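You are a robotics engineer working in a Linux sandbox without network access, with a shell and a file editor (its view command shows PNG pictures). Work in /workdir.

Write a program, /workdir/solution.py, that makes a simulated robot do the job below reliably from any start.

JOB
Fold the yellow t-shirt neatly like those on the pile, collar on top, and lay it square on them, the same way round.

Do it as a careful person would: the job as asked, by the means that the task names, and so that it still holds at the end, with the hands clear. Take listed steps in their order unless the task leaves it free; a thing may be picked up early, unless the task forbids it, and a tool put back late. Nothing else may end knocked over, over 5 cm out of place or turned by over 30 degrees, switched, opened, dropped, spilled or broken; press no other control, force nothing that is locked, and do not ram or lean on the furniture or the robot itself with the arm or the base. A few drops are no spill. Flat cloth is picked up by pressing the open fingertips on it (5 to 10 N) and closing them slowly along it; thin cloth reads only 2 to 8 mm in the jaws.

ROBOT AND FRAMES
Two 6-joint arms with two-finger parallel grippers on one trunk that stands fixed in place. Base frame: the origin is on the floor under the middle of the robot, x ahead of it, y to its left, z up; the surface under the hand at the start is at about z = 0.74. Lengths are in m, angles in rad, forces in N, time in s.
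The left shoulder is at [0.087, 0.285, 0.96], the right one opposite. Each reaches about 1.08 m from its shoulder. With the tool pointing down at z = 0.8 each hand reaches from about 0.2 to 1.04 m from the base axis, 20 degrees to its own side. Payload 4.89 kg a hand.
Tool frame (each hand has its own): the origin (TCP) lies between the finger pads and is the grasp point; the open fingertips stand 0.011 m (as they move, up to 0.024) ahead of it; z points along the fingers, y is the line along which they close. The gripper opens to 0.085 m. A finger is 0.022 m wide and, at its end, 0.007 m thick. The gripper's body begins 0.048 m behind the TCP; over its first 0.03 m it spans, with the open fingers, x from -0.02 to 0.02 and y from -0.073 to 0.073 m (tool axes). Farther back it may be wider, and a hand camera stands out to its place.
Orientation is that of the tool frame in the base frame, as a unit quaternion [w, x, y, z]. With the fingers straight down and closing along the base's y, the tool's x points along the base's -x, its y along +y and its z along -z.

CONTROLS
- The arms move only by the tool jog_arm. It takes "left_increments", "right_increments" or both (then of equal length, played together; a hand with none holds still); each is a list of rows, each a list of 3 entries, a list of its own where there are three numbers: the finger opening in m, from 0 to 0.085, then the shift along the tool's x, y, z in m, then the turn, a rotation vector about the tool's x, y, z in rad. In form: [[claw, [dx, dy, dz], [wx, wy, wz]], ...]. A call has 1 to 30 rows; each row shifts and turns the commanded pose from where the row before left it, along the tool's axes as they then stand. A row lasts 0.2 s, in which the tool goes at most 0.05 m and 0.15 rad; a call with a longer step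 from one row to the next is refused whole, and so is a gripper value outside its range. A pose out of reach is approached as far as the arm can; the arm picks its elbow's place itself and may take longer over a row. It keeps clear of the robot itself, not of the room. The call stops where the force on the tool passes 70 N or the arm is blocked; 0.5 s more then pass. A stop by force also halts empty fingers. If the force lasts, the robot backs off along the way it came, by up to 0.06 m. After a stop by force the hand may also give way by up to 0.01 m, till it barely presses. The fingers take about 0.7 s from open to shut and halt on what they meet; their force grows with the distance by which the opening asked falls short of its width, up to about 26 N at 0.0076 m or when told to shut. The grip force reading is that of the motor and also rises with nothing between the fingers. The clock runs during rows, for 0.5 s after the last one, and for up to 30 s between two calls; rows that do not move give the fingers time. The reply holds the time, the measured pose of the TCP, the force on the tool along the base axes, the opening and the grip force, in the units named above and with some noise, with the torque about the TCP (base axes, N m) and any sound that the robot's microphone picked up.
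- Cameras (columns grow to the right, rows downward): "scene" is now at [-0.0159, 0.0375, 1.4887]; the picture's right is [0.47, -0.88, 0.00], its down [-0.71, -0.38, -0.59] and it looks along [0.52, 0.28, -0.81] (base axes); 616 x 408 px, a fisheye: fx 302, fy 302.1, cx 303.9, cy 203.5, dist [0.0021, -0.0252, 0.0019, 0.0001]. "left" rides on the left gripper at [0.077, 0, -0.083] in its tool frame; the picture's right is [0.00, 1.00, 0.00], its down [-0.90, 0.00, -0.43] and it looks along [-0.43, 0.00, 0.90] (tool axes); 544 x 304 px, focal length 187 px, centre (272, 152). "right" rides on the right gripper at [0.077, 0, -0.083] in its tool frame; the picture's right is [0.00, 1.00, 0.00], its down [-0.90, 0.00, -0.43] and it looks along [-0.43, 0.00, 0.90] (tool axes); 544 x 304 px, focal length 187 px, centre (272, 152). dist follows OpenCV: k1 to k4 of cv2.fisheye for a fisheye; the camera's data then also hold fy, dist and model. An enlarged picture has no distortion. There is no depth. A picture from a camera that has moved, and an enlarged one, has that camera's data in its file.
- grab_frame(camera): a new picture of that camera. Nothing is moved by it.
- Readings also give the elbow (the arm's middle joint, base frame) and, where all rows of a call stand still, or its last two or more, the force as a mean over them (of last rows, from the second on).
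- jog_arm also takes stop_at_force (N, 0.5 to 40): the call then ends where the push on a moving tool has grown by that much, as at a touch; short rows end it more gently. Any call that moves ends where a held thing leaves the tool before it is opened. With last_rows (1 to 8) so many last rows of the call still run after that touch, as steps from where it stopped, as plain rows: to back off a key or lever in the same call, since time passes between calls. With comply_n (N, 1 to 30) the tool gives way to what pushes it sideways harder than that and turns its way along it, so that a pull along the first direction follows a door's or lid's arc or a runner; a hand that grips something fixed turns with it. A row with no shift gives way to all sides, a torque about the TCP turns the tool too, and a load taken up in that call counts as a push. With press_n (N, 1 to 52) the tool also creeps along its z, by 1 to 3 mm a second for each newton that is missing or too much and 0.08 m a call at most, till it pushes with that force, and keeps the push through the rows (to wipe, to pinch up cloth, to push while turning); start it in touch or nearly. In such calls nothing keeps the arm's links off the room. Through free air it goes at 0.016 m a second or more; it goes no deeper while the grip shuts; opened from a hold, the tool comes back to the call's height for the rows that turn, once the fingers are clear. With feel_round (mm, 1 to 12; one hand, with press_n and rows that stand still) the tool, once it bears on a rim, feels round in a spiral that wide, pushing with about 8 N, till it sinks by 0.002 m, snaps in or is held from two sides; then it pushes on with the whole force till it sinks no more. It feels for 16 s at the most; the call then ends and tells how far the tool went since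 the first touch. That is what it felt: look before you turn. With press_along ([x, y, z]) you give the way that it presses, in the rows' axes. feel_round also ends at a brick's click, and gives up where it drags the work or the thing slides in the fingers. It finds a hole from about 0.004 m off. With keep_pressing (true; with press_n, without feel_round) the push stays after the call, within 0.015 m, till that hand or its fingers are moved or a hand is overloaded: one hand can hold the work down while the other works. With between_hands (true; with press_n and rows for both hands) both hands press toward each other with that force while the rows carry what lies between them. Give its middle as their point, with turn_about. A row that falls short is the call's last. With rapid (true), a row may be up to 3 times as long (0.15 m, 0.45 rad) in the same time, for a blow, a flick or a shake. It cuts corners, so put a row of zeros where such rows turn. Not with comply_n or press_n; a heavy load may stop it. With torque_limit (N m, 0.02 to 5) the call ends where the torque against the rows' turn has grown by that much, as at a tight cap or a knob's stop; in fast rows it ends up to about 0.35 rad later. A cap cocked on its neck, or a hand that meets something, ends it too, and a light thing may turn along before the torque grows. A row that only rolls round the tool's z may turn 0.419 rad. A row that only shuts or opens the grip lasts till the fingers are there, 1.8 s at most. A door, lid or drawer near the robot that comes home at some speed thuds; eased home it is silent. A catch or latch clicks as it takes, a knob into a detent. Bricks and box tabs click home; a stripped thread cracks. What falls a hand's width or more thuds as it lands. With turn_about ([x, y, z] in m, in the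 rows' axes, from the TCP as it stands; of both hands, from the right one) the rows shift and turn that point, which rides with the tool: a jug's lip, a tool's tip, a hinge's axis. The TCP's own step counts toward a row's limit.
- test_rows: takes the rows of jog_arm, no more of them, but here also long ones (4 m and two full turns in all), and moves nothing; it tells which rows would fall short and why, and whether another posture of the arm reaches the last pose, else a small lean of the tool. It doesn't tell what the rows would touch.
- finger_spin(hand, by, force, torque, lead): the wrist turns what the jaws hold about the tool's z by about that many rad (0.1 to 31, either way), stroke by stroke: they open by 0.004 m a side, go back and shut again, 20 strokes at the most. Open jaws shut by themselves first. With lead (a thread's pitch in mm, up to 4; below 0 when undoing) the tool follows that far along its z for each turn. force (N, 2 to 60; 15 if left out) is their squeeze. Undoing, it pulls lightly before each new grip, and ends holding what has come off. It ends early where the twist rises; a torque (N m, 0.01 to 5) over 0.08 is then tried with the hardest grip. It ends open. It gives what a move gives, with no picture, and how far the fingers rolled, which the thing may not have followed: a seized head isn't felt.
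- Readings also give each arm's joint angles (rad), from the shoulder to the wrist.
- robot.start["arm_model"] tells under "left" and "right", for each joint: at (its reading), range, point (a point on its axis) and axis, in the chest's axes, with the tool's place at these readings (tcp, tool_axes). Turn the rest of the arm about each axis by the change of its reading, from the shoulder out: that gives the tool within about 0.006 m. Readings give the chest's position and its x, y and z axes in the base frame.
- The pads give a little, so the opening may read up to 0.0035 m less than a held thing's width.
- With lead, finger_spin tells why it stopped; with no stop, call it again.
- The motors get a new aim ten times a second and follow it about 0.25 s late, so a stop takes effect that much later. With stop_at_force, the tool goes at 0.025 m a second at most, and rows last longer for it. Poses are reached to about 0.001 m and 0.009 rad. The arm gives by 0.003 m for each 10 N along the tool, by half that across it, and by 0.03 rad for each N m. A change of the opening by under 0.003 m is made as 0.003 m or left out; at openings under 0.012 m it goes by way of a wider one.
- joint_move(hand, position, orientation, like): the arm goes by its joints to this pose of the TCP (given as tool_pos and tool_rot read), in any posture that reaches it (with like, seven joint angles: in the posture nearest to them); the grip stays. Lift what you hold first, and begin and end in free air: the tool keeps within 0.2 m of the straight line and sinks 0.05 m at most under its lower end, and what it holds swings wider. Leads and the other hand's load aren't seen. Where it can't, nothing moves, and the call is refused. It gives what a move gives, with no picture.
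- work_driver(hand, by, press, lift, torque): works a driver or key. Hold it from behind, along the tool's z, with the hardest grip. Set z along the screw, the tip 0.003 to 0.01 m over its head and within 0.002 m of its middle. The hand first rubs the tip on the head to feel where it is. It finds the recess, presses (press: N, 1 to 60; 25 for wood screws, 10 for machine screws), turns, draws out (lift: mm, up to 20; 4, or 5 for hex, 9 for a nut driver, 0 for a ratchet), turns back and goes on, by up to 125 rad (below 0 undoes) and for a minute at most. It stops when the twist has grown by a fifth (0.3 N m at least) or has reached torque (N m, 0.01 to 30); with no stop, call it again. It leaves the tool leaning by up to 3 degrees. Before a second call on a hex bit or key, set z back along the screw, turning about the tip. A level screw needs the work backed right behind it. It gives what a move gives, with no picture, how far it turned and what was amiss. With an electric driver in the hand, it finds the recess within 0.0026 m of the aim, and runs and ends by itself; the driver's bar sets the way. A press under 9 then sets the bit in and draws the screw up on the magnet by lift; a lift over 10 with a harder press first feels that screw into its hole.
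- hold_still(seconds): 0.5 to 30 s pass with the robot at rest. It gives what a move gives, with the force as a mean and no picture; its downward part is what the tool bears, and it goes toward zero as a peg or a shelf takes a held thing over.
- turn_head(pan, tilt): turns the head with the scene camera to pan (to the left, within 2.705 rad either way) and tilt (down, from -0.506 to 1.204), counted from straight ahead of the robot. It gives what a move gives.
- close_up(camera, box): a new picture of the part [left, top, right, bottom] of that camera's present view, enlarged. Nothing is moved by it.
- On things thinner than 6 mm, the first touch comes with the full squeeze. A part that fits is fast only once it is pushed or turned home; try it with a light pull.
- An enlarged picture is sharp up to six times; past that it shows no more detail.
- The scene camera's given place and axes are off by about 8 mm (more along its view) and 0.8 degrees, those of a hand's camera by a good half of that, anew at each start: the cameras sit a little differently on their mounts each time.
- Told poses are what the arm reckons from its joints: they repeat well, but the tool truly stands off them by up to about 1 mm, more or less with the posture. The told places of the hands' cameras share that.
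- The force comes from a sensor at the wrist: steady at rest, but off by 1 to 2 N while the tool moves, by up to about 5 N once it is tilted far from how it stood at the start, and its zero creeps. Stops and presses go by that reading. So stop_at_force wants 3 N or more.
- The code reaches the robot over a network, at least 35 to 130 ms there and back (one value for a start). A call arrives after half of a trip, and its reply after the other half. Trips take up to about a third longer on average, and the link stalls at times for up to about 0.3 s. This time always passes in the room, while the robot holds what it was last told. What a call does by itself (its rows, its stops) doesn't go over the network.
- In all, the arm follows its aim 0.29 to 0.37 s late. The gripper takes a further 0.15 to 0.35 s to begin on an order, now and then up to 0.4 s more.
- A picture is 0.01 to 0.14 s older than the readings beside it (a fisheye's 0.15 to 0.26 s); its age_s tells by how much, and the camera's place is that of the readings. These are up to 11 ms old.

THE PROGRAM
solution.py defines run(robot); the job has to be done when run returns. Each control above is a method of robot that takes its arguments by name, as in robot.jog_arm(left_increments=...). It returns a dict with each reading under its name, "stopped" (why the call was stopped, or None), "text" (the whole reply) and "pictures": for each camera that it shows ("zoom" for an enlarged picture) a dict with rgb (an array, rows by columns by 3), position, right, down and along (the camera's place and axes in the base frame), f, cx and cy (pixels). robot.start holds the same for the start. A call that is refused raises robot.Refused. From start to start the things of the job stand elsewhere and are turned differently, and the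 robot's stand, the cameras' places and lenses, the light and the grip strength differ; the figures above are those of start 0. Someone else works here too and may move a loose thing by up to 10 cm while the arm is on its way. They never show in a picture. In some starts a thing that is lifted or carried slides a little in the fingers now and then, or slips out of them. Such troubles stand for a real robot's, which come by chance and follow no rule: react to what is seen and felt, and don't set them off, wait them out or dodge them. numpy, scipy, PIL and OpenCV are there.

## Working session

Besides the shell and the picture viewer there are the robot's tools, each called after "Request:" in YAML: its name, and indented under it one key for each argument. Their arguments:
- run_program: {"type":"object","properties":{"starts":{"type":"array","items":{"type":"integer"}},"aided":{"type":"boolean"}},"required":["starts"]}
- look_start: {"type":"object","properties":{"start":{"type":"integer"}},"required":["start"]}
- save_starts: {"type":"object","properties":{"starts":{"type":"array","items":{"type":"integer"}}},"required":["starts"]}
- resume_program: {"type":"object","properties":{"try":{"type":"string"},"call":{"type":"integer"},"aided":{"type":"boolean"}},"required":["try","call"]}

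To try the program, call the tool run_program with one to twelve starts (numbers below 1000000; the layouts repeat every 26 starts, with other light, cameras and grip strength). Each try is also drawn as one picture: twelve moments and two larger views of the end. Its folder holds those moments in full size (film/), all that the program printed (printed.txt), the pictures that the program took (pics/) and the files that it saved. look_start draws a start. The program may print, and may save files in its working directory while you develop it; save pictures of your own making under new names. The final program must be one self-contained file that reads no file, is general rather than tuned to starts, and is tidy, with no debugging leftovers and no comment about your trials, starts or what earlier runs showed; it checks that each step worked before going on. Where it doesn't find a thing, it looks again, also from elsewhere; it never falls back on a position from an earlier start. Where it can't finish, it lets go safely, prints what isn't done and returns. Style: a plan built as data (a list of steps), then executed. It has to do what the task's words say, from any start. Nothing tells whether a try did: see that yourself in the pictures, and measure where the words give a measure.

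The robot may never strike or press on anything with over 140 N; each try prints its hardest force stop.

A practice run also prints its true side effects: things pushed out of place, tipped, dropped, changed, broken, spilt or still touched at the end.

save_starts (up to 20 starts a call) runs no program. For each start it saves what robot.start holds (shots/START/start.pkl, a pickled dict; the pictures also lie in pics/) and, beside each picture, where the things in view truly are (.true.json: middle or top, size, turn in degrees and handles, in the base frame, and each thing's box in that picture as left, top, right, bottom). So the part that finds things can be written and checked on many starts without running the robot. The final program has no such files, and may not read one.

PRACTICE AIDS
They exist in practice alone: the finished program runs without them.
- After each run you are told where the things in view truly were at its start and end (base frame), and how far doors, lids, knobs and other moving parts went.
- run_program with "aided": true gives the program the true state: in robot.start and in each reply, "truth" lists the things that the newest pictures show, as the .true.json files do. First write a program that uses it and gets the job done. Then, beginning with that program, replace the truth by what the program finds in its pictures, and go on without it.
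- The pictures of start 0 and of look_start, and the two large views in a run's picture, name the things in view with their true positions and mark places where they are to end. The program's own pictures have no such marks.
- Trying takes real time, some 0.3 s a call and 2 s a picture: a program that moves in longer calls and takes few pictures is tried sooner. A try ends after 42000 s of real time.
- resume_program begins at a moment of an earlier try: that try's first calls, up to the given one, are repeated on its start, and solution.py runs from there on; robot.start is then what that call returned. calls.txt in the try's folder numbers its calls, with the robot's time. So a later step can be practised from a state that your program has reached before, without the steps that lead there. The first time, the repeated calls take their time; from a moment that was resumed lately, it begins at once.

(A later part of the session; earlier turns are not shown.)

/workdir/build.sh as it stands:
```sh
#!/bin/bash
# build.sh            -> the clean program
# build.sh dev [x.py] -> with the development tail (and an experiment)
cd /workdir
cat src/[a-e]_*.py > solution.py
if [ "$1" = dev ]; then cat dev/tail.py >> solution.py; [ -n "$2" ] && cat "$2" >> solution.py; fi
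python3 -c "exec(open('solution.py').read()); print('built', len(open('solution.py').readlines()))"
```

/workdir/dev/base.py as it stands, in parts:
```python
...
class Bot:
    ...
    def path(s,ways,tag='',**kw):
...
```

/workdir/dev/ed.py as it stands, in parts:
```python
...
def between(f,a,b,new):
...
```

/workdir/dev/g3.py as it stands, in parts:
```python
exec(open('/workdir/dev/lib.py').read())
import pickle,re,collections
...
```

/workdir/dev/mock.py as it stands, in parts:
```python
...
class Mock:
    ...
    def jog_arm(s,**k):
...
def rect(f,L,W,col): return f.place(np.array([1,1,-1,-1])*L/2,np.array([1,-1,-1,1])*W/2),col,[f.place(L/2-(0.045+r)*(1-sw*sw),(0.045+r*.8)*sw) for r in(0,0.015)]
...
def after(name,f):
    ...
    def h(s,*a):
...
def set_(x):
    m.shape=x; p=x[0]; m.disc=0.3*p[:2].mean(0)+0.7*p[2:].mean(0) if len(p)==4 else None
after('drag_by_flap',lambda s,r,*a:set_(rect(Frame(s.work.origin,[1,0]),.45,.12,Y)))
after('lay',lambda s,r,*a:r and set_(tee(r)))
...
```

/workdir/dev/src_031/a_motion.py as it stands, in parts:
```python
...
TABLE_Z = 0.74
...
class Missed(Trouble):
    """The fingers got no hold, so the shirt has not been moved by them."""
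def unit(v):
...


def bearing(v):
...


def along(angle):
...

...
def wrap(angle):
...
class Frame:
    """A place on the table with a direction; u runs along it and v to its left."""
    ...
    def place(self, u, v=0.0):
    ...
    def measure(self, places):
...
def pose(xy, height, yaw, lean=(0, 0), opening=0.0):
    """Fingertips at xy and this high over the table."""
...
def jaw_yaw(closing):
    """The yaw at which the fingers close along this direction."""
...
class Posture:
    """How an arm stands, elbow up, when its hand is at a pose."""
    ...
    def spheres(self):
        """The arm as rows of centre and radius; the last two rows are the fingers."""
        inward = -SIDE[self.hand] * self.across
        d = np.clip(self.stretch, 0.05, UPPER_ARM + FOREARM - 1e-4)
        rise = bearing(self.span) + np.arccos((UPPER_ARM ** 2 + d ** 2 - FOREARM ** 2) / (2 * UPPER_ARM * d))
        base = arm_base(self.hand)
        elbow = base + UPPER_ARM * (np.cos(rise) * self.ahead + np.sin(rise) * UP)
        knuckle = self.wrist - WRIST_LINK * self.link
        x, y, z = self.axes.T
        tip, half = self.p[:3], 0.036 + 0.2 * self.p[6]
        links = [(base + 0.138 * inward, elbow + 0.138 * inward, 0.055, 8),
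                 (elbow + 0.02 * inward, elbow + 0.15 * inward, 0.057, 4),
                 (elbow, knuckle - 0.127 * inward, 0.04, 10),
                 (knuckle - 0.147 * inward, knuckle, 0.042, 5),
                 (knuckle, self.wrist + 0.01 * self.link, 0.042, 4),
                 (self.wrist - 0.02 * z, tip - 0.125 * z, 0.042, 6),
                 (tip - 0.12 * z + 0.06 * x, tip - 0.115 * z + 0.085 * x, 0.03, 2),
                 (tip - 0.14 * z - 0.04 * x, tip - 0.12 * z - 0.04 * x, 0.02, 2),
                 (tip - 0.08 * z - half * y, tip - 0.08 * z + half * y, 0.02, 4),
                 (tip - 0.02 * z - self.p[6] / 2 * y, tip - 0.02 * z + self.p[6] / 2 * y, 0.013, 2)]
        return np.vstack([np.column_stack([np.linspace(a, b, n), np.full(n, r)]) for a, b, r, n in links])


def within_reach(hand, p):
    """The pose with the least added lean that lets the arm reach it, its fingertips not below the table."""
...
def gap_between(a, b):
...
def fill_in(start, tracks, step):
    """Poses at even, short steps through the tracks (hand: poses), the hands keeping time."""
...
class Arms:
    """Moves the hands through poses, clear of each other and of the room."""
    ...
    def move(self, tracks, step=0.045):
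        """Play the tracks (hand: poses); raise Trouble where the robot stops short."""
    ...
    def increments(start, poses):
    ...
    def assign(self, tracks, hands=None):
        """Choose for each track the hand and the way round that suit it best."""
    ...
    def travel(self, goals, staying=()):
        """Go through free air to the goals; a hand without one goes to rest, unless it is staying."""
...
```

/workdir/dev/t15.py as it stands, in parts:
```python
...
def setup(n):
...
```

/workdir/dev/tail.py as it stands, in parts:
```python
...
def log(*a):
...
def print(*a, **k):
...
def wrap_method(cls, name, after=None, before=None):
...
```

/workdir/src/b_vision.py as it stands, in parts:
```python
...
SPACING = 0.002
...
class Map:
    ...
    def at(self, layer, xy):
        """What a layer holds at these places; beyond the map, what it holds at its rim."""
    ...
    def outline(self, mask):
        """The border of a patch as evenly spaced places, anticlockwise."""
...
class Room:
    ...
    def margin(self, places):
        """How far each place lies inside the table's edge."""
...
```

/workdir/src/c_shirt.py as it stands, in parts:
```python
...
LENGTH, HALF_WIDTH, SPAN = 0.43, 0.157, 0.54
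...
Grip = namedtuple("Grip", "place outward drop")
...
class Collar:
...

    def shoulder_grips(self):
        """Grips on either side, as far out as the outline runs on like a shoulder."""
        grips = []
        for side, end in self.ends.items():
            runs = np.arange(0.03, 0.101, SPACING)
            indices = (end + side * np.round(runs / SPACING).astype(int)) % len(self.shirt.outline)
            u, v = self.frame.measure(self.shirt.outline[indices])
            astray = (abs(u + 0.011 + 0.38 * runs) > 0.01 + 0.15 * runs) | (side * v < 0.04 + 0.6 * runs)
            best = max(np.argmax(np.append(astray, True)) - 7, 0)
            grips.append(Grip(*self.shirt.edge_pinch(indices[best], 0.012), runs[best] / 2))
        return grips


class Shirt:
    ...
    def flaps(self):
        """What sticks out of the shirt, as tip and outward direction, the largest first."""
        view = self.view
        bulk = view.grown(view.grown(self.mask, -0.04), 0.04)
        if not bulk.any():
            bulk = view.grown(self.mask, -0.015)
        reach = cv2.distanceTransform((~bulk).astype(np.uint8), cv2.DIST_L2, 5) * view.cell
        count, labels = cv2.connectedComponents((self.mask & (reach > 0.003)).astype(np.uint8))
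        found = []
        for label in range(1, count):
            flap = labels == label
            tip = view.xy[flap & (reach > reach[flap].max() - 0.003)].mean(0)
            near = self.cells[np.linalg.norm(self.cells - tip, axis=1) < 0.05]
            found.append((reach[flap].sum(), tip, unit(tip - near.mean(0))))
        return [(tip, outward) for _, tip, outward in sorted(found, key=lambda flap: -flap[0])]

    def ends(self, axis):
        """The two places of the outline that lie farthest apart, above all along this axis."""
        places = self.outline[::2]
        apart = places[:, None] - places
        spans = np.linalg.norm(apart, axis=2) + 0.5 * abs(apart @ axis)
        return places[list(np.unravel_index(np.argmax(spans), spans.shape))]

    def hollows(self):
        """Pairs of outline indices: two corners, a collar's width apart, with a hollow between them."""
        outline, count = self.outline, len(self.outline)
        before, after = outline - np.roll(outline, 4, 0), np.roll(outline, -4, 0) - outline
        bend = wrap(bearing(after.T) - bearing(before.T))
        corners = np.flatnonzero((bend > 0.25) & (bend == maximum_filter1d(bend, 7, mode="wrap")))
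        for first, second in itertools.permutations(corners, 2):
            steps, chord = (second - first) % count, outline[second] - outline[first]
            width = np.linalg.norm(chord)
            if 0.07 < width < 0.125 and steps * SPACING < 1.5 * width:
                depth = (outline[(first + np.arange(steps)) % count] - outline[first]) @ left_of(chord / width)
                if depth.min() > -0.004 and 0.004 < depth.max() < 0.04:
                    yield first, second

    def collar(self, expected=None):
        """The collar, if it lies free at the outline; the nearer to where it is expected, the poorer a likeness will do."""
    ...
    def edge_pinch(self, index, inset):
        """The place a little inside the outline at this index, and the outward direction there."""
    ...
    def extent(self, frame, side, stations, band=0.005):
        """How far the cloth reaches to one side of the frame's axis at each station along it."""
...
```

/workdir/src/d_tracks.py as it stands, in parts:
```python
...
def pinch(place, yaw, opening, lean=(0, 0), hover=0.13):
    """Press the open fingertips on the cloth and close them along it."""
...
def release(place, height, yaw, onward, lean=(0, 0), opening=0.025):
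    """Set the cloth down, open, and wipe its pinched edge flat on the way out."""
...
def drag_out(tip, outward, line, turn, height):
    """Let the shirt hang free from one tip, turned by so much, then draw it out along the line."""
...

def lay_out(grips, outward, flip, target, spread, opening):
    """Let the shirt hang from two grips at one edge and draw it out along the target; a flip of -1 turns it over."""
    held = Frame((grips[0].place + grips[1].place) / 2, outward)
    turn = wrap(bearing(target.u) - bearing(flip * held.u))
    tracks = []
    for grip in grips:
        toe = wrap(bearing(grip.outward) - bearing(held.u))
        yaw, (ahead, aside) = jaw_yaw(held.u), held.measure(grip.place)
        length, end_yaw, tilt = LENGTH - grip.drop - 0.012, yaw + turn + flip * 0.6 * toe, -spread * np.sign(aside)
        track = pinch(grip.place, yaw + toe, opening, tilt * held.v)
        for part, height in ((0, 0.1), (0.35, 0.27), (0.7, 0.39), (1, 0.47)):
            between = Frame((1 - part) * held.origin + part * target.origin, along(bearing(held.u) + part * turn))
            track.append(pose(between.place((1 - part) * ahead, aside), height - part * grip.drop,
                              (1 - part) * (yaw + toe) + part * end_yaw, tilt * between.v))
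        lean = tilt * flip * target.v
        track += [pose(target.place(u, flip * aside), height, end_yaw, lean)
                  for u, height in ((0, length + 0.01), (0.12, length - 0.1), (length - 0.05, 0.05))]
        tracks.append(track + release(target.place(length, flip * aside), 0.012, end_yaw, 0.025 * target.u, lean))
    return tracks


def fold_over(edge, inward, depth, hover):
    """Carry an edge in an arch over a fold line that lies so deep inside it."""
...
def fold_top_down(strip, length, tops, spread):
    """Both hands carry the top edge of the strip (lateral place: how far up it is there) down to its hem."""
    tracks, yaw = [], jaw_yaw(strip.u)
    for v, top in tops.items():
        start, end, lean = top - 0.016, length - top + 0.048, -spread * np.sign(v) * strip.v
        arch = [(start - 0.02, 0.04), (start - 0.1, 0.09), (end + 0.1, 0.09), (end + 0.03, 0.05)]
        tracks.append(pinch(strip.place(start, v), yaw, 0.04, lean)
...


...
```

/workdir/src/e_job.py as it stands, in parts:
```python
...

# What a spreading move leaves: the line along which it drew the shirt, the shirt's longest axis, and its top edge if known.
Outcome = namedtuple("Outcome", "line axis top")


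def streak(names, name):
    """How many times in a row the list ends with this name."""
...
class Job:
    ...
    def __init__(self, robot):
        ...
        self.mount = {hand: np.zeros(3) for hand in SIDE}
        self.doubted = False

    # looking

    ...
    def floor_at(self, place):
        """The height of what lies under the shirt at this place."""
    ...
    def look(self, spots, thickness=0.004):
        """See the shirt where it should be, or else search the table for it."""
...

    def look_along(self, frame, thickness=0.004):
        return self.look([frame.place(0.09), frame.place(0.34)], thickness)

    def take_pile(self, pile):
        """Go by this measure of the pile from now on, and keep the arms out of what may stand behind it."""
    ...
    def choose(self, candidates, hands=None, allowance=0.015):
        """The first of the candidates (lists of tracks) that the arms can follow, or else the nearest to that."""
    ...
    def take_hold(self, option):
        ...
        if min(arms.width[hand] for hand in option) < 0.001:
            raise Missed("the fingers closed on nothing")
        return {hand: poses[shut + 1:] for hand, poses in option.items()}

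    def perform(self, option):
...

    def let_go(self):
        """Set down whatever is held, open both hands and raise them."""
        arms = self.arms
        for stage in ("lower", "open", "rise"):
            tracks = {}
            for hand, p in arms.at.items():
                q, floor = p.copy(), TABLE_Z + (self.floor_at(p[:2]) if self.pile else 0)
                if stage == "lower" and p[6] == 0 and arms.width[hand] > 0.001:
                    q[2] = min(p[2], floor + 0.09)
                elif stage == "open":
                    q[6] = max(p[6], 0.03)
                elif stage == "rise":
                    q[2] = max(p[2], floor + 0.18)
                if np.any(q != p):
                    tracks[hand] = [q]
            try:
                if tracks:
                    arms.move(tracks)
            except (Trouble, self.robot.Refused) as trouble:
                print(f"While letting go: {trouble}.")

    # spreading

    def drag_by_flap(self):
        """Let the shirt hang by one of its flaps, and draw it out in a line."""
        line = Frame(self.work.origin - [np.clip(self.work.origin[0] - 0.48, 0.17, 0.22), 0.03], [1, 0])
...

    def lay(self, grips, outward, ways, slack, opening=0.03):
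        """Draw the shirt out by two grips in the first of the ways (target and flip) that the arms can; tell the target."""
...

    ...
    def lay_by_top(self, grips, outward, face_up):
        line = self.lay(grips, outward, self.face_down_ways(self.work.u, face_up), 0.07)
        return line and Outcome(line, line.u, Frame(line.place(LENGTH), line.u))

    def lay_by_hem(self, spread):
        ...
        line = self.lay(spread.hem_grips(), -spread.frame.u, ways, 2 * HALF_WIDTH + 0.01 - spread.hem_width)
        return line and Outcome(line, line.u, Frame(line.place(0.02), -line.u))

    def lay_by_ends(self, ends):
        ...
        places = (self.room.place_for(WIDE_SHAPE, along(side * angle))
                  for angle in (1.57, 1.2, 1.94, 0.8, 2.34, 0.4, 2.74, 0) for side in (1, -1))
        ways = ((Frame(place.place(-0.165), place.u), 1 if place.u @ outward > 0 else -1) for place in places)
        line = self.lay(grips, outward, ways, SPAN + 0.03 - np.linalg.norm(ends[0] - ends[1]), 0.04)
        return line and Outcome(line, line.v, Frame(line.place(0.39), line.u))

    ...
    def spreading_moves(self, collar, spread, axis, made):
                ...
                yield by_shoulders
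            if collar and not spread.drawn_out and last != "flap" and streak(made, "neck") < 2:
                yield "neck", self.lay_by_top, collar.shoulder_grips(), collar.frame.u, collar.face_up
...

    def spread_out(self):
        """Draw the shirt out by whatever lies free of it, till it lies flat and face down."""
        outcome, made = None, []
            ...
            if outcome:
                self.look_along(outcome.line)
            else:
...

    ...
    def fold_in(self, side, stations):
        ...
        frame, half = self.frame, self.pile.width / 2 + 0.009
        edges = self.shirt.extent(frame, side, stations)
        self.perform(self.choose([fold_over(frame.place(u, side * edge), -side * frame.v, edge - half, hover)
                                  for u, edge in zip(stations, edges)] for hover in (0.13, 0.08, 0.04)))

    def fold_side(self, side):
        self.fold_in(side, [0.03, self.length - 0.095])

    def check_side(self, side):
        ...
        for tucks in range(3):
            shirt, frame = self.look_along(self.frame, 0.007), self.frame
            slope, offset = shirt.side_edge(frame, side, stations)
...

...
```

```bash
cd /workdir; cat > dev/e10.py <<'E'
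def main(robot):
    arms = Arms(robot)
    grips = [Grip(np.array([0.846+0.025, -0.032]), np.array([0.038, 0.999]), 0.085), Grip(np.array([0.422-0.025, -0.016]), np.array([0.038, 0.999]), 0.085)]
    o, f = arms.assign(lay_out(grips, np.array([0.038, 0.999]), 1, Frame([0.58, -0.165], [0, 1]), 0, 0.04), ['left', 'right']); print(f)
    arms.travel({h: p[7] for h, p in o.items()})
    rows = fill_in(arms.at, {h: [within_reach(h, q) for q in p[8:12]] for h, p in o.items()}, 0.045)
    for ps in zip(*rows.values()): log(ps, gap_between(*[Posture(h, p).spheres() for h, p in zip(rows, ps)]))
    inc = {h + '_increments': arms.increments(arms.at[h], r) for h, r in rows.items()}
    print(robot.r.test_rows(**inc)['text'])
    print(robot.jog_arm(**inc)['text'][:1200])
E
./build.sh dev dev/e10.py
```

```text
built 1420
```

Request:
run_program:
  starts: [7]
  aided: true

```text
start 7: the program ran to its end; ended at 8 s after 3 calls; force stops 0; side effects: none; picture: runs/035_start7/film.png
truly, at the start (base frame, m): yellow t-shirt middle [0.717, 0.376, 0.774], its own corners (two of the hem, then the upper outer ends) [[0.691, 0.35, 0.741], [0.709, 0.406, 0.741], [0.699, 0.474, 0.741], [0.753, 0.319, 0.741]], the middle of its top edge [0.722, 0.406, 0.803], 18% lying open; folded red t-shirt middle [0.695, -0.315, 0.771], turned -89.0 degrees; folded teal t-shirt middle [0.705, -0.311, 0.75], turned -91.0 degrees
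truly, at the end (base frame, m): yellow t-shirt middle [0.717, 0.376, 0.774], its own corners (two of the hem, then the upper outer ends) [[0.691, 0.35, 0.741], [0.709, 0.406, 0.741], [0.699, 0.474, 0.741], [0.753, 0.319, 0.741]], the middle of its top edge [0.722, 0.406, 0.803], 18% lying open; folded teal t-shirt middle [0.705, -0.311, 0.75], turned -91.0 degrees; folded red t-shirt middle [0.695, -0.315, 0.771], turned -89.0 degrees
0.036238092860725005
right hand would fall short: row 10, 11 (row 10: the arm would meet the other arm; short by 0.037 m and 0.0 rad; another posture of the arm reaches the last pose)
time_s: 8.4
left_tool_pos: [0.8193, 0.0911, 0.8454]
left_tool_rot: [0.01, 0.002, 1.0, -0.003]
left_wrist_force: [0.2, -0.2, 0.2]
left_wrist_torque: [0.01, 0.02, 0.01]
left_grip_width: 0.0
left_gripper_force: 17.9
left_joint angles: [0.246, 0.932, 0.0, 0.972, 1.925, 1.569, 0.241]
left_elbow: [0.3891, 0.3302, 1.2131]
right_tool_pos: [0.342, 0.0666, 0.8726]
right_tool_rot: [-0.001, -0.001, 1.0, 0.0]
right_wrist_force: [-0.5, -0.8, 0.8]
right_wrist_torque: [0.12, -0.08, 0.0]
right_grip_width: 0.0
right_gripper_force: 19.6
right_joint angles: [0.805, 0.339, 0.0, 1.911, 2.248, 1.571, 0.805]
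right_elbow: [0.153, -0.313, 1.361]
right hand out of reach, approached as far as the arm can: row 10 (row 10: the arm would meet the other arm; short by 0.037 m and 0.0 rad)
left joints allow a turn about the tool's z of: [3.316, -2.793]
right joints allow a turn about the tool's z of: [2.269, -3.84]
chest position: [0.0001, -0.0002, 0.9601]
chest axes: [[1.0, 0.0, 0.0], [0.0, 1.0, 0.0], [0.0, 0.0, 1.0]]
head pan, tilt: [0.579, 0.721]
```

```bash
cd /workdir; cat runs/035_start7/log.txt | cut -c1-260
```

```text
[    0] PRINT 0.036238092860725005
[   16]   #1 t=4.6 l:[ 0.807 -0.158  1.145] F[-2.9, -0.9, 1.9] w0.0 r:[ 0.343 -0.166  1.15 ] F[-0.6, -0.4, -0.1] w0.0 
[   16] (array([ 0.817, -0.165,  1.083,  0.   ,  0.38 , -0.293,  0.   ]), array([ 0.343, -0.165,  1.083,  0.   ,  0.   ,  0.   ,  0.   ])) 0.18180055808190085
[   16] (array([ 0.817, -0.135,  1.055,  0.   ,  0.302, -0.231,  0.   ]), array([ 0.343, -0.135,  1.055,  0.   ,  0.   ,  0.   ,  0.   ])) 0.16256002875339645
[   16] (array([ 0.817, -0.105,  1.028,  0.   ,  0.224, -0.168,  0.   ]), array([ 0.343, -0.105,  1.028,  0.   ,  0.   ,  0.   ,  0.   ])) 0.14030140105892086
[   17] (array([ 0.817, -0.075,  1.   ,  0.   ,  0.146, -0.105,  0.   ]), array([ 0.343, -0.075,  1.   ,  0.   ,  0.   ,  0.   ,  0.   ])) 0.11262637631996233
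[   17] (array([ 0.817, -0.045,  0.973,  0.   ,  0.068, -0.042,  0.   ]), array([ 0.343, -0.045,  0.973,  0.   ,  0.   ,  0.   ,  0.   ])) 0.08513765489391834
[   17] (array([ 0.817, -0.018,  0.943,  0.   ,  0.057, -0.035,  0.   ]), array([ 0.343, -0.018,  0.943,  0.   ,  0.   ,  0.   ,  0.   ])) 0.06650641509415328
[   17] (array([ 0.817,  0.009,  0.912,  0.   ,  0.045, -0.028,  0.   ]), array([0.343, 0.009, 0.912, 0.   , 0.   , 0.   , 0.   ])) 0.05228246785818753
[   17] (array([ 0.817,  0.036,  0.881,  0.   ,  0.034, -0.021,  0.   ]), array([0.343, 0.036, 0.881, 0.   , 0.   , 0.   , 0.   ])) 0.04553319710501947
[   17] (array([ 0.817,  0.064,  0.851,  0.   ,  0.023, -0.014,  0.   ]), array([0.343, 0.064, 0.851, 0.   , 0.   , 0.   , 0.   ])) 0.04342391301739835
[   17] (array([ 0.817,  0.091,  0.821,  0.   ,  0.011, -0.007,  0.   ]), array([0.343, 0.091, 0.821, 0.   , 0.   , 0.   , 0.   ])) 0.04868821168668711
[   17] (array([0.817, 0.118, 0.79 , 0.   , 0.   , 0.   , 0.   ]), array([0.343, 0.118, 0.79 , 0.   , 0.   , 0.   , 0.   ])) 0.04858654073237812
[   17] (array([0.817, 0.143, 0.771, 0.   , 0.   , 0.   , 0.   ]), array([0.343, 0.143, 0.771, 0.   , 0.   , 0.   , 0.   ])) 0.04613313018878918
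[   17] (array([0.817, 0.168, 0.752, 0.   , 0.   , 0.   , 0.   ]), array([0.343, 0.168, 0.752, 0.   , 0.   , 0.   , 0.   ])) 0.04367206335862812
[   17] PRINT right hand would fall short: row 10, 11 (row 10: the arm would meet the other arm; short by 0.037 m and 0.0 rad; another posture of the arm reaches the last pose)
[   32]   #2 t=8.4 l:[0.819 0.091 0.845] F[0.2, -0.2, 0.2] w0.0 r:[0.342 0.067 0.873] F[-0.5, -0.8, 0.8] w0.0 
[   32] PRINT time_s: 8.4
left_tool_pos: [0.8193, 0.0911, 0.8454]
left_tool_rot: [0.01, 0.002, 1.0, -0.003]
left_wrist_force: [0.2, -0.2, 0.2]
left_wrist_torque: [0.01, 0.02, 0.01]
left_grip_width: 0.0
left_gripper_force: 17.9
left_joint angles: [0.246, 0.932, 0.0, 0.972, 1.925, 1.569, 0.241]
left_elbow: [0.3891, 0.3302, 1.2131]
right_tool_pos: [0.342, 0.0666, 0.8726]
right_tool_rot: [-0.001, -0.001, 1.0, 0.0]
right_wrist_force: [-0.5, -0.8, 0.8]
right_wrist_torque: [0.12, -0.08, 0.0]
right_grip_width: 0.0
right_gripper_force: 19.6
right_joint angles: [0.805, 0.339, 0.0, 1.911, 2.248, 1.571, 0.805]
right_elbow: [0.153, -0.313, 1.361]
right hand out of reach, approached as far as the arm can: row 10 (row 10: the arm would meet the other arm; short by 0.037 m and 0.0 rad)
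left joints allow a turn about the tool's z of: [3.316, -2.793]
right joints allow a turn about the tool's z of: [2.269, -3.84]
chest position: [0.0001, -0.0002, 0.9601]
chest axes: [[1.0, 0.0, 0.0], [0.0, 1.0, 0.0], [0.0, 0.0, 1.0]]
head pan, tilt: [0.579, 0.721]
```

```bash
cd /workdir; python3 - <<'E'
import sys; sys.path.insert(0,'/workdir/dev'); from ed import *
sub(A,"elbow + 0.138 * inward, 0.055, 8)","elbow + 0.138 * inward, 0.085, 8)")
sub(A,"elbow + 0.15 * inward, 0.057, 4)","elbow + 0.15 * inward, 0.08, 4)")
E
cat > dev/t19.py <<'E'
"""side fold feasibility on all layouts and on logged looks"""
exec(open('/workdir/dev/t15.py').read().split("if __name__")[0])
def one(n):
    j,tg=setup(n); out=[]
    for dy in (-0.03,0,0.03):
      for s in (1,-1):
        for sl in (0.21,0.27):
            f=Frame(tg.origin+[0.01,dy],tg.u)
            out.append(min(round(1000*j.arms.assign([fold_over(f.place(u,s*e),-s*f.v,e-0.098,h) for u,e in((0.03,0.157),(0.335,sl))])[1]) for h in (0.13,0.08,0.04)))
    return n,j.work.origin,out
for r in Pool(2).imap(one,range(26)): print(*r)
E
python3 dev/t19.py
```

```text
0 [0.75 0.  ] [3, 16, 0, 0, 0, 2, 0, 2, 0, 0, 3, 16]
1 [0.58 0.  ] [0, 0, 0, 0, 0, 0, 0, 0, 0, 0, 0, 0]
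2 [ 0.67 -0.06] [0, 0, 0, 23, 0, 0, 0, 25, 0, 0, 0, 22]
3 [0.6 0. ] [0, 2, 0, 0, 0, 0, 0, 0, 0, 0, 0, 2]
4 [0.58 0.  ] [0, 0, 0, 0, 0, 0, 0, 0, 0, 0, 0, 0]
5 [0.65 0.  ] [0, 2, 0, 15, 0, 12, 0, 12, 0, 15, 0, 2]
6 [0.58 0.  ] [0, 0, 0, 0, 0, 0, 0, 0, 0, 0, 0, 0]
7 [0.75 0.13] [0, 15, 34, 48, 0, 3, 36, 60, 0, 0, 35, 49]
8 [0.67 0.08] [0, 21, 0, 0, 0, 24, 0, 0, 0, 21, 0, 0]
9 [0.7 0. ] [0, 0, 0, 0, 0, 0, 0, 0, 0, 0, 0, 0]
10 [0.67 0.01] [0, 0, 0, 23, 0, 10, 0, 0, 0, 20, 0, 0]
11 [0.58 0.  ] [0, 0, 0, 0, 0, 0, 0, 0, 0, 0, 0, 0]
12 [ 0.76 -0.13] [43, 56, 0, 0, 44, 67, 0, 2, 38, 54, 0, 14]
13 [0.58 0.  ] [0, 0, 0, 0, 0, 0, 0, 0, 0, 0, 0, 0]
14 [0.58 0.  ] [0, 0, 0, 0, 0, 0, 0, 0, 0, 0, 0, 0]
15 [0.58 0.  ] [0, 0, 0, 0, 0, 0, 0, 0, 0, 0, 0, 0]
16 [0.58 0.  ] [0, 0, 0, 0, 0, 0, 0, 0, 0, 0, 0, 0]
17 [0.58 0.  ] [0, 0, 0, 0, 0, 0, 0, 0, 0, 0, 0, 0]
18 [0.58 0.  ] [0, 0, 0, 0, 0, 0, 0, 0, 0, 0, 0, 0]
19 [0.66 0.15] [0, 17, 0, 0, 0, 15, 7, 8, 0, 4, 7, 29]
20 [0.71 0.  ] [0, 0, 0, 5, 0, 0, 0, 0, 0, 5, 0, 0]
21 [0.58 0.  ] [0, 0, 0, 0, 0, 0, 0, 0, 0, 0, 0, 0]
22 [0.61 0.  ] [0, 5, 0, 0, 0, 3, 0, 3, 0, 0, 0, 5]
23 [0.58 0.  ] [0, 0, 0, 0, 0, 0, 0, 0, 0, 0, 0, 0]
24 [0.58 0.  ] [0, 0, 0, 0, 0, 0, 0, 0, 0, 0, 0, 0]
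25 [0.58 0.  ] [0, 0, 0, 0, 0, 0, 0, 0, 0, 0, 0, 0]
```

```bash
cd /workdir; python3 - <<'E'
import sys; sys.path.insert(0,'/workdir/dev'); from ed import *
between(D,"def fold_over","def fold_top_down",'''def fold_over(edge, inward, depth, hover, lean):
    """Carry an edge in an arch over a fold line that lies so deep inside it."""
    grip, yaw, reach = edge + 0.012 * inward, jaw_yaw(inward), depth - 0.012
    arch = [pose(grip + reach * (1 - np.cos(angle)) * inward, 0.003 + 0.0045 * angle + 0.7 * reach * np.sin(angle), yaw, lean)
            for angle in np.pi * np.array([0.2, 0.4, 0.6, 0.8])]
    return pinch(grip, yaw, 0.03, lean, hover) + arch + release(grip + 2 * reach * inward, 0.017, yaw, 0.025 * inward, lean)


''')
E
cat > dev/t19.py <<'E'
"""side fold feasibility"""
exec(open('/workdir/dev/t15.py').read().split("if __name__")[0])
def one(a):
    n,s,sl=a; j,tg=setup(n); f=tg; out={}
    for far in (0,0.35,0.7):
        for near in (-0.4,0,0.4,0.7):
            out[far,near]=min(round(1000*j.arms.assign([fold_over(f.place(u,s*e),-s*f.v,e-0.098,h,np.array([l,0])) for u,e,l in((0.03,0.157,far),(0.335,sl,near))])[1]) for h in (0.13,0.04))
    return a,list(out.values())
for r in Pool(2).imap(one,[(12,1,.21),(12,1,.27),(7,-1,.21),(7,-1,.27),(2,-1,.27),(8,1,.27),(19,-1,.27),(5,-1,.27),(10,-1,.27)]): print(*r)
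E
python3 dev/t19.py
```

```text
(12, 1, 0.21) [17, 36, 66, 66, 49, 1, 4, 9, 81, 63, 32, 3]
(12, 1, 0.27) [0, 60, 66, 66, 29, 23, 42, 41, 73, 52, 64, 35]
(7, -1, 0.21) [12, 30, 58, 58, 49, 10, 1, 6, 82, 67, 30, 3]
(7, -1, 0.27) [0, 51, 58, 58, 35, 23, 48, 36, 77, 51, 60, 32]
(2, -1, 0.27) [33, 20, 69, 57, 66, 26, 8, 7, 84, 42, 12, 8]
(8, 1, 0.27) [32, 20, 74, 59, 67, 30, 10, 8, 85, 44, 13, 11]
(19, -1, 0.27) [3, 0, 0, 0, 46, 21, 1, 4, 83, 39, 9, 9]
(5, -1, 0.27) [20, 12, 57, 46, 62, 7, 8, 10, 80, 41, 4, 2]
(10, -1, 0.27) [22, 6, 62, 59, 62, 7, 13, 19, 80, 41, 0, 10]
```

```bash
cd /workdir; python3 - <<'E'
import sys; sys.path.insert(0,'/workdir/dev'); from ed import *
between(E,"        edges = self.shirt.extent(frame, side, stations)\n","    def fold_side",'''        stations = sorted(stations, key=lambda u: frame.place(u)[0])
        edges, ahead = self.shirt.extent(frame, side, stations), frame.u * np.sign(frame.u[0])
        leans = ((0, 0), (0, 0.35), (0.4, 0.35), (-0.4, 0), (0.7, 0.7))  # of the near hand and the far one
        self.perform(self.choose(([fold_over(frame.place(u, side * edge), -side * frame.v, edge - half, hover, lean * ahead)
                                   for u, edge, lean in zip(stations, edges, pair)]
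                                  for pair in leans for hover in (0.13, 0.05)), allowance=0.035))

''')
sub(D,"length - top + 0.048","length - top + 0.044")
sub(D,'''def lay_out(''','''def draw_aside(grip, way, distance):
    """Lift an edge a little and draw it this way, off what lies under it."""
    yaw = jaw_yaw(grip.outward)
    return (pinch(grip.place, yaw, 0.03) + [pose(grip.place + part * distance * way, 0.05, yaw) for part in (0.2, 0.75)]
            + release(grip.place + distance * way, 0.012, yaw, 0.025 * way))


def lay_out(''')
sub(C,'''    def shoulder_grips(self):''','''    def free_grip(self):
        """A grip beside the collar, on the side away from the shirt's bulk."""
        side = -1 if self.frame.measure(self.shirt.middle)[1] > 0 else 1
        return Grip(*self.shirt.edge_pinch(self.ends[side] + side * round(0.025 / SPACING), 0.012), 0.0)

    def depth(self):
        """How far the cloth reaches below the collar."""
        return self.shirt.extent(Frame(self.frame.origin, self.frame.v), 1, [0.0], 0.05)[0]

    def shoulder_grips(self):''')
sub(C,'''    def hollows(self):''','''    def side_corner(self, ends):
        """The tip that stands farthest off the line between the ends, and its outward direction."""
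        tip = self.outline[np.argmax(abs(Frame(ends[0], ends[1] - ends[0]).measure(self.outline)[1]))]
        return tip, self.outward_at(tip)

    def outward_at(self, tip):
        return unit(tip - self.cells[np.linalg.norm(self.cells - tip, axis=1) < 0.05].mean(0))

    def hollows(self):''')
between(C,"            near = self.cells[np.linalg","\n    def ends",'''            found.append((reach[flap].sum(), tip))
        return [(tip, self.outward_at(tip)) for _, tip in sorted(found, key=lambda flap: -flap[0])]
''')
sub(E,'''# What a spreading move leaves: the line along which it drew the shirt, the shirt's longest axis, and its top edge if known.
Outcome = namedtuple("Outcome", "line axis top")
''','''# What a spreading move should leave: the shirt on these spots, longest along this axis, and its top edge if known.
Outcome = namedtuple("Outcome", "spots axis top")


def spots_along(line):
    return [line.place(0.09), line.place(0.34)]
''')
sub(E,'''    def look_along(self, frame, thickness=0.004):
        return self.look([frame.place(0.09), frame.place(0.34)], thickness)

''','')
sub(E,"self.look_along(self.frame, 0.007)","self.look(spots_along(self.frame), 0.007)")
sub(E,'''        self.doubted = False
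''','''        self.doubted = False
        self.pinched = {}  # the poses at which the hands last took hold
''')
sub(E,'''            raise Missed("the fingers closed on nothing")
''','''            raise Missed("the fingers closed on nothing")
        self.pinched = {hand: poses[shut] for hand, poses in option.items()}
''')
between(E,"    def let_go(self):","    # spreading",'''    def let_go(self):
        """Bring what hangs in the hands back to where it was taken, open both hands and raise them."""
        arms = self.arms
        for stage in ("return", "lower", "open", "rise"):
            tracks = {}
            for hand, p in arms.at.items():
                q, floor = p.copy(), TABLE_Z + (self.floor_at(p[:2]) if self.pile else 0)
                hanging = p[6] == 0 and p[2] > floor + 0.12 and hand in self.pinched
                if stage == "return" and hanging:
                    q = self.pinched[hand] + 0.08 * np.eye(7)[2]
                elif stage == "lower" and hanging:
                    q[2] = floor + 0.08
                elif stage == "open":
                    q[6] = max(p[6], 0.03)
                elif stage == "rise":
                    q[2] = max(p[2], floor + 0.18)
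                if np.any(q != p):
                    tracks[hand] = [q]
            try:
                if tracks:
                    arms.move(tracks)
            except (Trouble, self.robot.Refused) as trouble:
                print(f"While letting go: {trouble}.")

''')
between(E,"    def drag_by_flap","    def lay(self",'''    def drag_by_flap(self, flaps):
        """Let the shirt hang by the first of these flaps that suits an arm, and draw it out in a line."""
        direction = along(0.45 * np.sign(self.pile.frame.origin[1]))  # on a slant, so that two hands can take it next
        line = Frame(self.work.origin - np.clip(self.work.origin[0] - 0.46, 0.18, 0.22) * direction, direction)
        turns = [wrap(bearing(line.u) - bearing(outward) - 0.15) for _, outward in flaps]
        self.perform(self.choose(drag_out(tip, outward, line, turn, height)
                                 for (tip, outward), least_turn in zip(flaps, turns) for height in (0.57, 0.52, 0.47)
                                 for turn in (least_turn, least_turn - 2 * np.pi * np.sign(least_turn))))
        return Outcome(spots_along(line), line.u, None)

    def free_collar(self, collar):
        """Draw the collar away from the rest, so that nothing lies under the shoulders."""
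        option = self.choose([[draw_aside(collar.free_grip(), collar.frame.u, 0.14)]])
        if option:
            self.perform(option)
            top = Frame(collar.frame.place(0.12), collar.frame.u)
            middle = Frame(self.shirt.middle + 0.06 * top.u, top.v)
            return Outcome([middle.place(-0.11), middle.place(0.11)], top.v, top)
        return None

''')
sub(E,"return line and Outcome(line, line.u, Frame(line.place(LENGTH), line.u))","return line and Outcome(spots_along(line), line.u, Frame(line.place(LENGTH), line.u))")
sub(E,"return line and Outcome(line, line.u, Frame(line.place(0.02), -line.u))","return line and Outcome(spots_along(line), line.u, Frame(line.place(0.02), -line.u))")
sub(E,"return line and Outcome(line, line.v, Frame(line.place(0.39), line.u))","return line and Outcome([line.place(0.22, -0.13), line.place(0.22, 0.13)], line.v, Frame(line.place(0.35), line.u))")
sub(E,"(1.57, 1.2, 1.94, 0.8, 2.34, 0.4, 2.74, 0)","(1.1, 2.04, 0.7, 2.44, 0.3, 2.84)")
between(E,"            if collar and not spread.drawn_out and last != ","\n    def spread_out",'''            if collar and not spread.drawn_out:
                if collar.depth() < 0.2 and last != "collar":
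                    yield "collar", self.free_collar, collar
                if made.count("neck") < 3:
                    yield "neck", self.lay_by_top, collar.shoulder_grips(), collar.frame.u, collar.face_up
            if spread and spread.hem_free and last != "hem":
                yield "hem", self.lay_by_hem, spread
            if spread and spread.drawn_out and lays < 2:
                yield by_shoulders
            if last == "ends" and shirt.area < 0.07:  # an end held two corners, so a third one stands out
                yield "flap", self.drag_by_flap, [shirt.side_corner(ends)] + shirt.flaps()[:3]
            if last and np.linalg.norm(ends[0] - ends[1]) > 0.42 and streak(made, "ends") < 2:
                yield "ends", self.lay_by_ends, ends
        yield "flap", self.drag_by_flap, shirt.flaps()[:4]
''')
sub(E,"self.look_along(outcome.line)","self.look(outcome.spots)")
sub('/workdir/dev/mock.py',"after('drag_by_flap',lambda s,r,*a:set_(rect(Frame(s.work.origin,[1,0]),.45,.12,Y)))","after('drag_by_flap',lambda s,r,*a:set_(rect(Frame(s.work.origin,r.axis),.45,.12,Y)))")
open('/workdir/dev/tail.py','a').write('''
wrap_method(Job, 'free_collar', before=lambda job, c: log('LAY lay_by_peel'))
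''')
E
cat > dev/t18.py <<'E'
"""feasibility of the moves after a drag, on all layouts, with logged shirts turned to the new line"""
exec(open('/workdir/dev/t15.py').read().split("if __name__")[0])
import time
def one(n):
    j,tg=setup(n); got=[]; out=[]
    class Stop(Exception): pass
    def th(o):
        if o is None: raise Trouble
        got.append(o); raise Stop
    j.take_hold=th
    d=along(0.45*np.sign(j.pile.frame.origin[1])); line=Frame(j.work.origin-np.clip(j.work.origin[0]-0.46,0.18,0.22)*d,d)
    def tryit(f,*a):
        try: f(*a); return 'NONE'
        except Stop:
            o=got[-1]; p=list(o.values())[0]; m=np.mean([q[-4][:2]-q[-7][:2] for q in o.values()],0)
            return '%d'%np.degrees(bearing(m))+''.join('%s%.1f'%(h[0],np.linalg.norm(q[:,4:6],axis=1).max()) for h,q in o.items())
        except Trouble: return 'TROUBLE'
    out.append(tryit(j.drag_by_flap,[(j.room.shirt+0.1*along(a),along(a)) for a in(1.5,)]))
    out.append('m%.2f'%j.room.margin(line.place(np.array([-0.03,-0.03,0.46,0.25,0.25]),np.array([.06,-.06,0,.23,-.23]))).min())
    out.append(tryit(j.lay_by_ends,np.array([line.place(0.44),line.place(-0.01)])))
    for s in (1,-1):
        top=Frame(line.place(0.22,s*0.19),s*line.v)
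        for w in (0.08,0.13):
            out.append(tryit(j.lay_by_top,[Grip(top.place(-0.04,k*w),unit(top.u+0.35*k*top.v),0.04) for k in (1,-1)],top.u,s==1))
    return n,out
for r in Pool(2).imap(one,range(26)): print(r[0],*['%-14s'%x for x in r[1]])
E
python3 dev/t18.py; python3 dev/mock.py 12 2>&1 | tail -22
```

```text
0 -25l0.6        m0.00          63r1.1l0.0     180l0.7r0.7    180l0.6r0.6    180r0.7l0.7    180r0.6l0.6   
1 -25r0.0        m0.11          63r0.2l0.0     180l0.2r0.2    180l0.1r0.1    180r0.2l0.2    180r0.1l0.1   
2 -25r0.0        m0.03          63r0.3l0.0     180l0.5r0.4    180l0.4r0.3    180r0.4l0.5    180r0.3l0.4   
3 -25r0.0        m0.04          63r0.3l0.0     180l0.3r0.3    180l0.2r0.2    180r0.3l0.3    180r0.2l0.2   
4 -25r0.0        m0.07          63r0.1l0.0     180l0.2r0.2    180l0.1r0.1    180r0.2l0.2    180r0.1l0.1   
5 -25r0.1        m0.03          63r0.4l0.0     180l0.4r0.4    180l0.3r0.3    180r0.4l0.4    180r0.3l0.3   
6 -25r0.0        m0.07          63r0.2l0.0     180l0.2r0.2    180l0.1r0.1    180r0.2l0.2    180r0.1l0.1   
7 -25l0.4        m0.01          -139r1.0l0.1   180l0.6r0.9    -151l0.3r1.3   180r0.9l0.6    180r0.8l0.5   
8 -25l0.2        m0.03          63r0.6l0.0     180l0.4r0.6    180l0.3r0.4    180r0.6l0.4    180r0.4l0.3   
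9 -25r0.1        m0.01          63r0.6l0.0     180l0.5r0.5    180l0.4r0.4    180r0.5l0.5    180r0.4l0.4   
10 -25r0.1        m0.03          63r0.4l0.0     180l0.4r0.5    180l0.4r0.4    180r0.5l0.4    180r0.4l0.4   
11 -25r0.0        m0.07          63r0.1l0.0     180l0.2r0.2    180l0.1r0.1    180r0.2l0.2    180r0.1l0.1   
12 -25r0.2        m0.00          40r0.4l0.0     180l0.9r0.6    180l0.8r0.5    180r0.6l0.9    180r0.5l0.8   
13 -25r0.0        m0.10          63r0.2l0.0     180l0.2r0.2    180l0.1r0.1    180r0.2l0.2    180r0.1l0.1   
14 25l0.0         m0.06          -63l0.1r0.0    0r0.2l0.2      0r0.0l0.0      0l0.2r0.2      0l0.0r0.0     
15 -25r0.0        m0.11          63r0.2l0.0     180l0.2r0.2    180l0.1r0.1    180r0.2l0.2    180r0.1l0.1   
16 25r0.2         m0.08          -63l0.2r0.0    0r0.2l0.2      0r0.0l0.0      0l0.2r0.2      0l0.0r0.0     
17 -25r0.0        m0.07          63r0.2l0.0     180l0.2r0.2    180l0.1r0.1    180r0.2l0.2    180r0.1l0.1   
18 -25r0.0        m0.07          63r0.2l0.0     180l0.2r0.2    180l0.1r0.1    180r0.2l0.2    180r0.1l0.1   
19 -25l0.1        m0.04          63r0.8l0.0     180l0.3r0.6    180l0.2r0.5    180r0.6l0.3    180r0.5l0.2   
20 -25r0.2        m0.01          63r0.7l0.0     180l0.5r0.5    180l0.5r0.5    180r0.5l0.5    180r0.5l0.5   
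21 25r0.2         m0.05          116l0.4r0.0    0r0.2l0.2      0r0.0l0.0      0l0.2r0.2      0l0.0r0.0     
22 -25r0.0        m0.04          63r0.3l0.0     180l0.3r0.3    180l0.2r0.2    180r0.3l0.3    180r0.2l0.2   
23 -25r0.0        m0.09          63r0.2l0.0     180l0.2r0.2    180l0.1r0.1    180r0.2l0.2    180r0.1l0.1   
24 -25r0.0        m0.06          63r0.1l0.0     180l0.2r0.2    180l0.1r0.1    180r0.2l0.2    180r0.1l0.1   
25 25r0.2         m0.12          -63l0.2r0.0    0r0.2l0.2      0r0.0l0.0      0l0.2r0.2      0l0.0r0.0     
lay t=1427
lay t=1427
lay t=1444
lay t=1450
lay t=1465
lay t=1474
lay t=1474
lay t=1490
lay t=1496
lay t=1511
lay t=1520
lay t=1520
lay t=1536
drag_by_flap t=1559
lay t=1585
lay t=1590
lay t=1605
lay t=1614
lay t=1614
lay t=1630
Could not spread the shirt flat and face down: the shirt would not lie flat.
Not done: spread the shirt flat and face down; fold the left side in; find the left fold straight; fold the right side in; find the right fold straight; find the strip even; fold the collar down to the hem; find the pile again; find the shirt neatly folded; draw it onto the pile; find it square on the pile; take the hands clear.
```

```bash
cd /workdir; ls; wc -l src/*; cat build.sh; cat dev/mock.py
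```

```text
build.sh
dev
log.txt
pics
runs
shots
solution.py
src
start0
  312 src/a_motion.py
  157 src/b_vision.py
  268 src/c_shirt.py
  172 src/d_tracks.py
  464 src/e_job.py
 1373 total
#!/bin/bash
# build.sh            -> the clean program
# build.sh dev [x.py] -> with the development tail (and an experiment)
cd /workdir
cat src/[a-e]_*.py > solution.py
if [ "$1" = dev ]; then cat dev/tail.py >> solution.py; [ -n "$2" ] && cat "$2" >> solution.py; fi
python3 -c "exec(open('solution.py').read()); print('built', len(open('solution.py').readlines()))"
"""smoke test: a kinematic robot and drawn pictures. mock.py layout"""
exec(open('/workdir/dev/t15.py').read().split("if __name__")[0])
class Mock:
    Refused=KeyError
    def __init__(s):
        s.P={h:np.array([0.5,0.3*SIDE[h],1.0]) for h in SIDE}; s.R={h:FINGERS_DOWN.copy() for h in SIDE}; s.w={h:0.085 for h in SIDE}; s.t=0; s.start=s.reply(); s.shape=None; s.disc=None; s.pile=None
    def reply(s):
        r={'stopped':None}
        for h in SIDE:
            x,y,z,w=Rotation.from_matrix(s.R[h]).as_quat(); r.update({h+'_tool_pos':s.P[h].copy(),h+'_tool_rot':[w,x,y,z],h+'_grip_width':max(s.w[h],0.004),h+'_wrist_force':[0,0,0]})
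        return r
    def jog_arm(s,**k):
        for key,rows in k.items():
            h=key.split('_')[0]; assert 1<=len(rows)<=30
            for o,d,w in rows:
                assert np.linalg.norm(d)<=0.05 and np.linalg.norm(w)<=0.15 and 0<=o<=0.085,(o,d,w)
                s.P[h]+=s.R[h]@d; s.R[h]=s.R[h]@Rotation.from_rotvec(w).as_matrix(); s.w[h]=o
        s.t+=0.2*len(rows)+0.6; return s.reply()
    def close_up(s,camera,box):
        N=1400; pic=dict(position=np.array([0.75,0,20.74]),right=[0,-1,0],down=[-1,0,0],along=[0,0,-1],f=20/0.0016,cx=N/2,cy=N/2)
        im=np.full((N,N,3),(110,150,200),np.uint8)
        px=lambda p:np.round(np.column_stack(project(pic,np.c_[p,np.full(len(p),0.744)]))).astype(np.int32)
        for poly,col,lines in (s.pile,s.shape):
            cv2.fillPoly(im,[px(poly)],col)
            for l in lines: cv2.polylines(im,[px(l)],False,tuple(c//2 for c in col),1)
        if s.disc is not None: cv2.circle(im,tuple(map(int,px(s.disc[None])[0])),16,(225,222,215),-1)
        im=(im+np.random.normal(0,2,im.shape)).clip(0,255).astype(np.uint8)
        return {'pictures':{'zoom':{**pic,'rgb':im}}}
sw=np.linspace(-1,1,15); Y=(220,180,40)
def tee(f,sides={1:0,-1:0}):
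    def half(s): return [(0,.157*s),(.27,.157*s),(.29,.24*s),(.37,.25*s),(.40,.135*s)] if not sides[s] else [(0,.092*s),(.412,.092*s)]
    pts=half(-1)+[(.427-.018*(1-t*t),.051*t) for t in sw]+half(1)[::-1]
    return f.place(*np.transpose(pts)),Y,[f.place(.413-.018*(1-sw*sw),.055*sw)]
def rect(f,L,W,col): return f.place(np.array([1,1,-1,-1])*L/2,np.array([1,-1,-1,1])*W/2),col,[f.place(L/2-(0.045+r)*(1-sw*sw),(0.045+r*.8)*sw) for r in(0,0.015)]
n=int(sys.argv[1]); j0,tg=setup(n); m=Mock(); m.pile=rect(j0.pile.frame,.216,.178,(200,70,60)); m.shape=rect(Frame(j0.room.shirt,[1,.4]),.3,.12,Y)
Job.sight_cameras=lambda s:None
def survey(s): s.room=j0.room
Job.survey=survey; Pile.height_by_parallax=lambda *a:0.038
def after(name,f):
    g=getattr(Job,name)
    def h(s,*a):
        r=g(s,*a); f(s,r,*a); print(name,'t=%.0f'%m.t); return r
    setattr(Job,name,h)
def set_(x):
    m.shape=x; p=x[0]; m.disc=0.3*p[:2].mean(0)+0.7*p[2:].mean(0) if len(p)==4 else None
after('drag_by_flap',lambda s,r,*a:set_(rect(Frame(s.work.origin,r.axis),.45,.12,Y)))
after('lay',lambda s,r,*a:r and set_(tee(r)))
done={1:0,-1:0}
after('fold_in',lambda s,r,side,st:(done.update({side:1}),set_(tee(tg,done))))
PLAN=[s._replace(action=lambda j,*a,s=s:(s.action(j,*a),print('  ',s.label,'t=%.0f'%m.t),
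   set_(rect(Frame(tg.place(.105),-tg.u),.218,.184,Y)) if s.action.__name__=='fold_top' else set_(rect(j0.pile.frame,.218,.184,Y)) if s.action.__name__=='tow_to_pile' else 0)) for s in PLAN]
PLAN[0]=PLAN[0]._replace(action=Job.sight_cameras); PLAN[1]=PLAN[1]._replace(action=survey); run(m)
```

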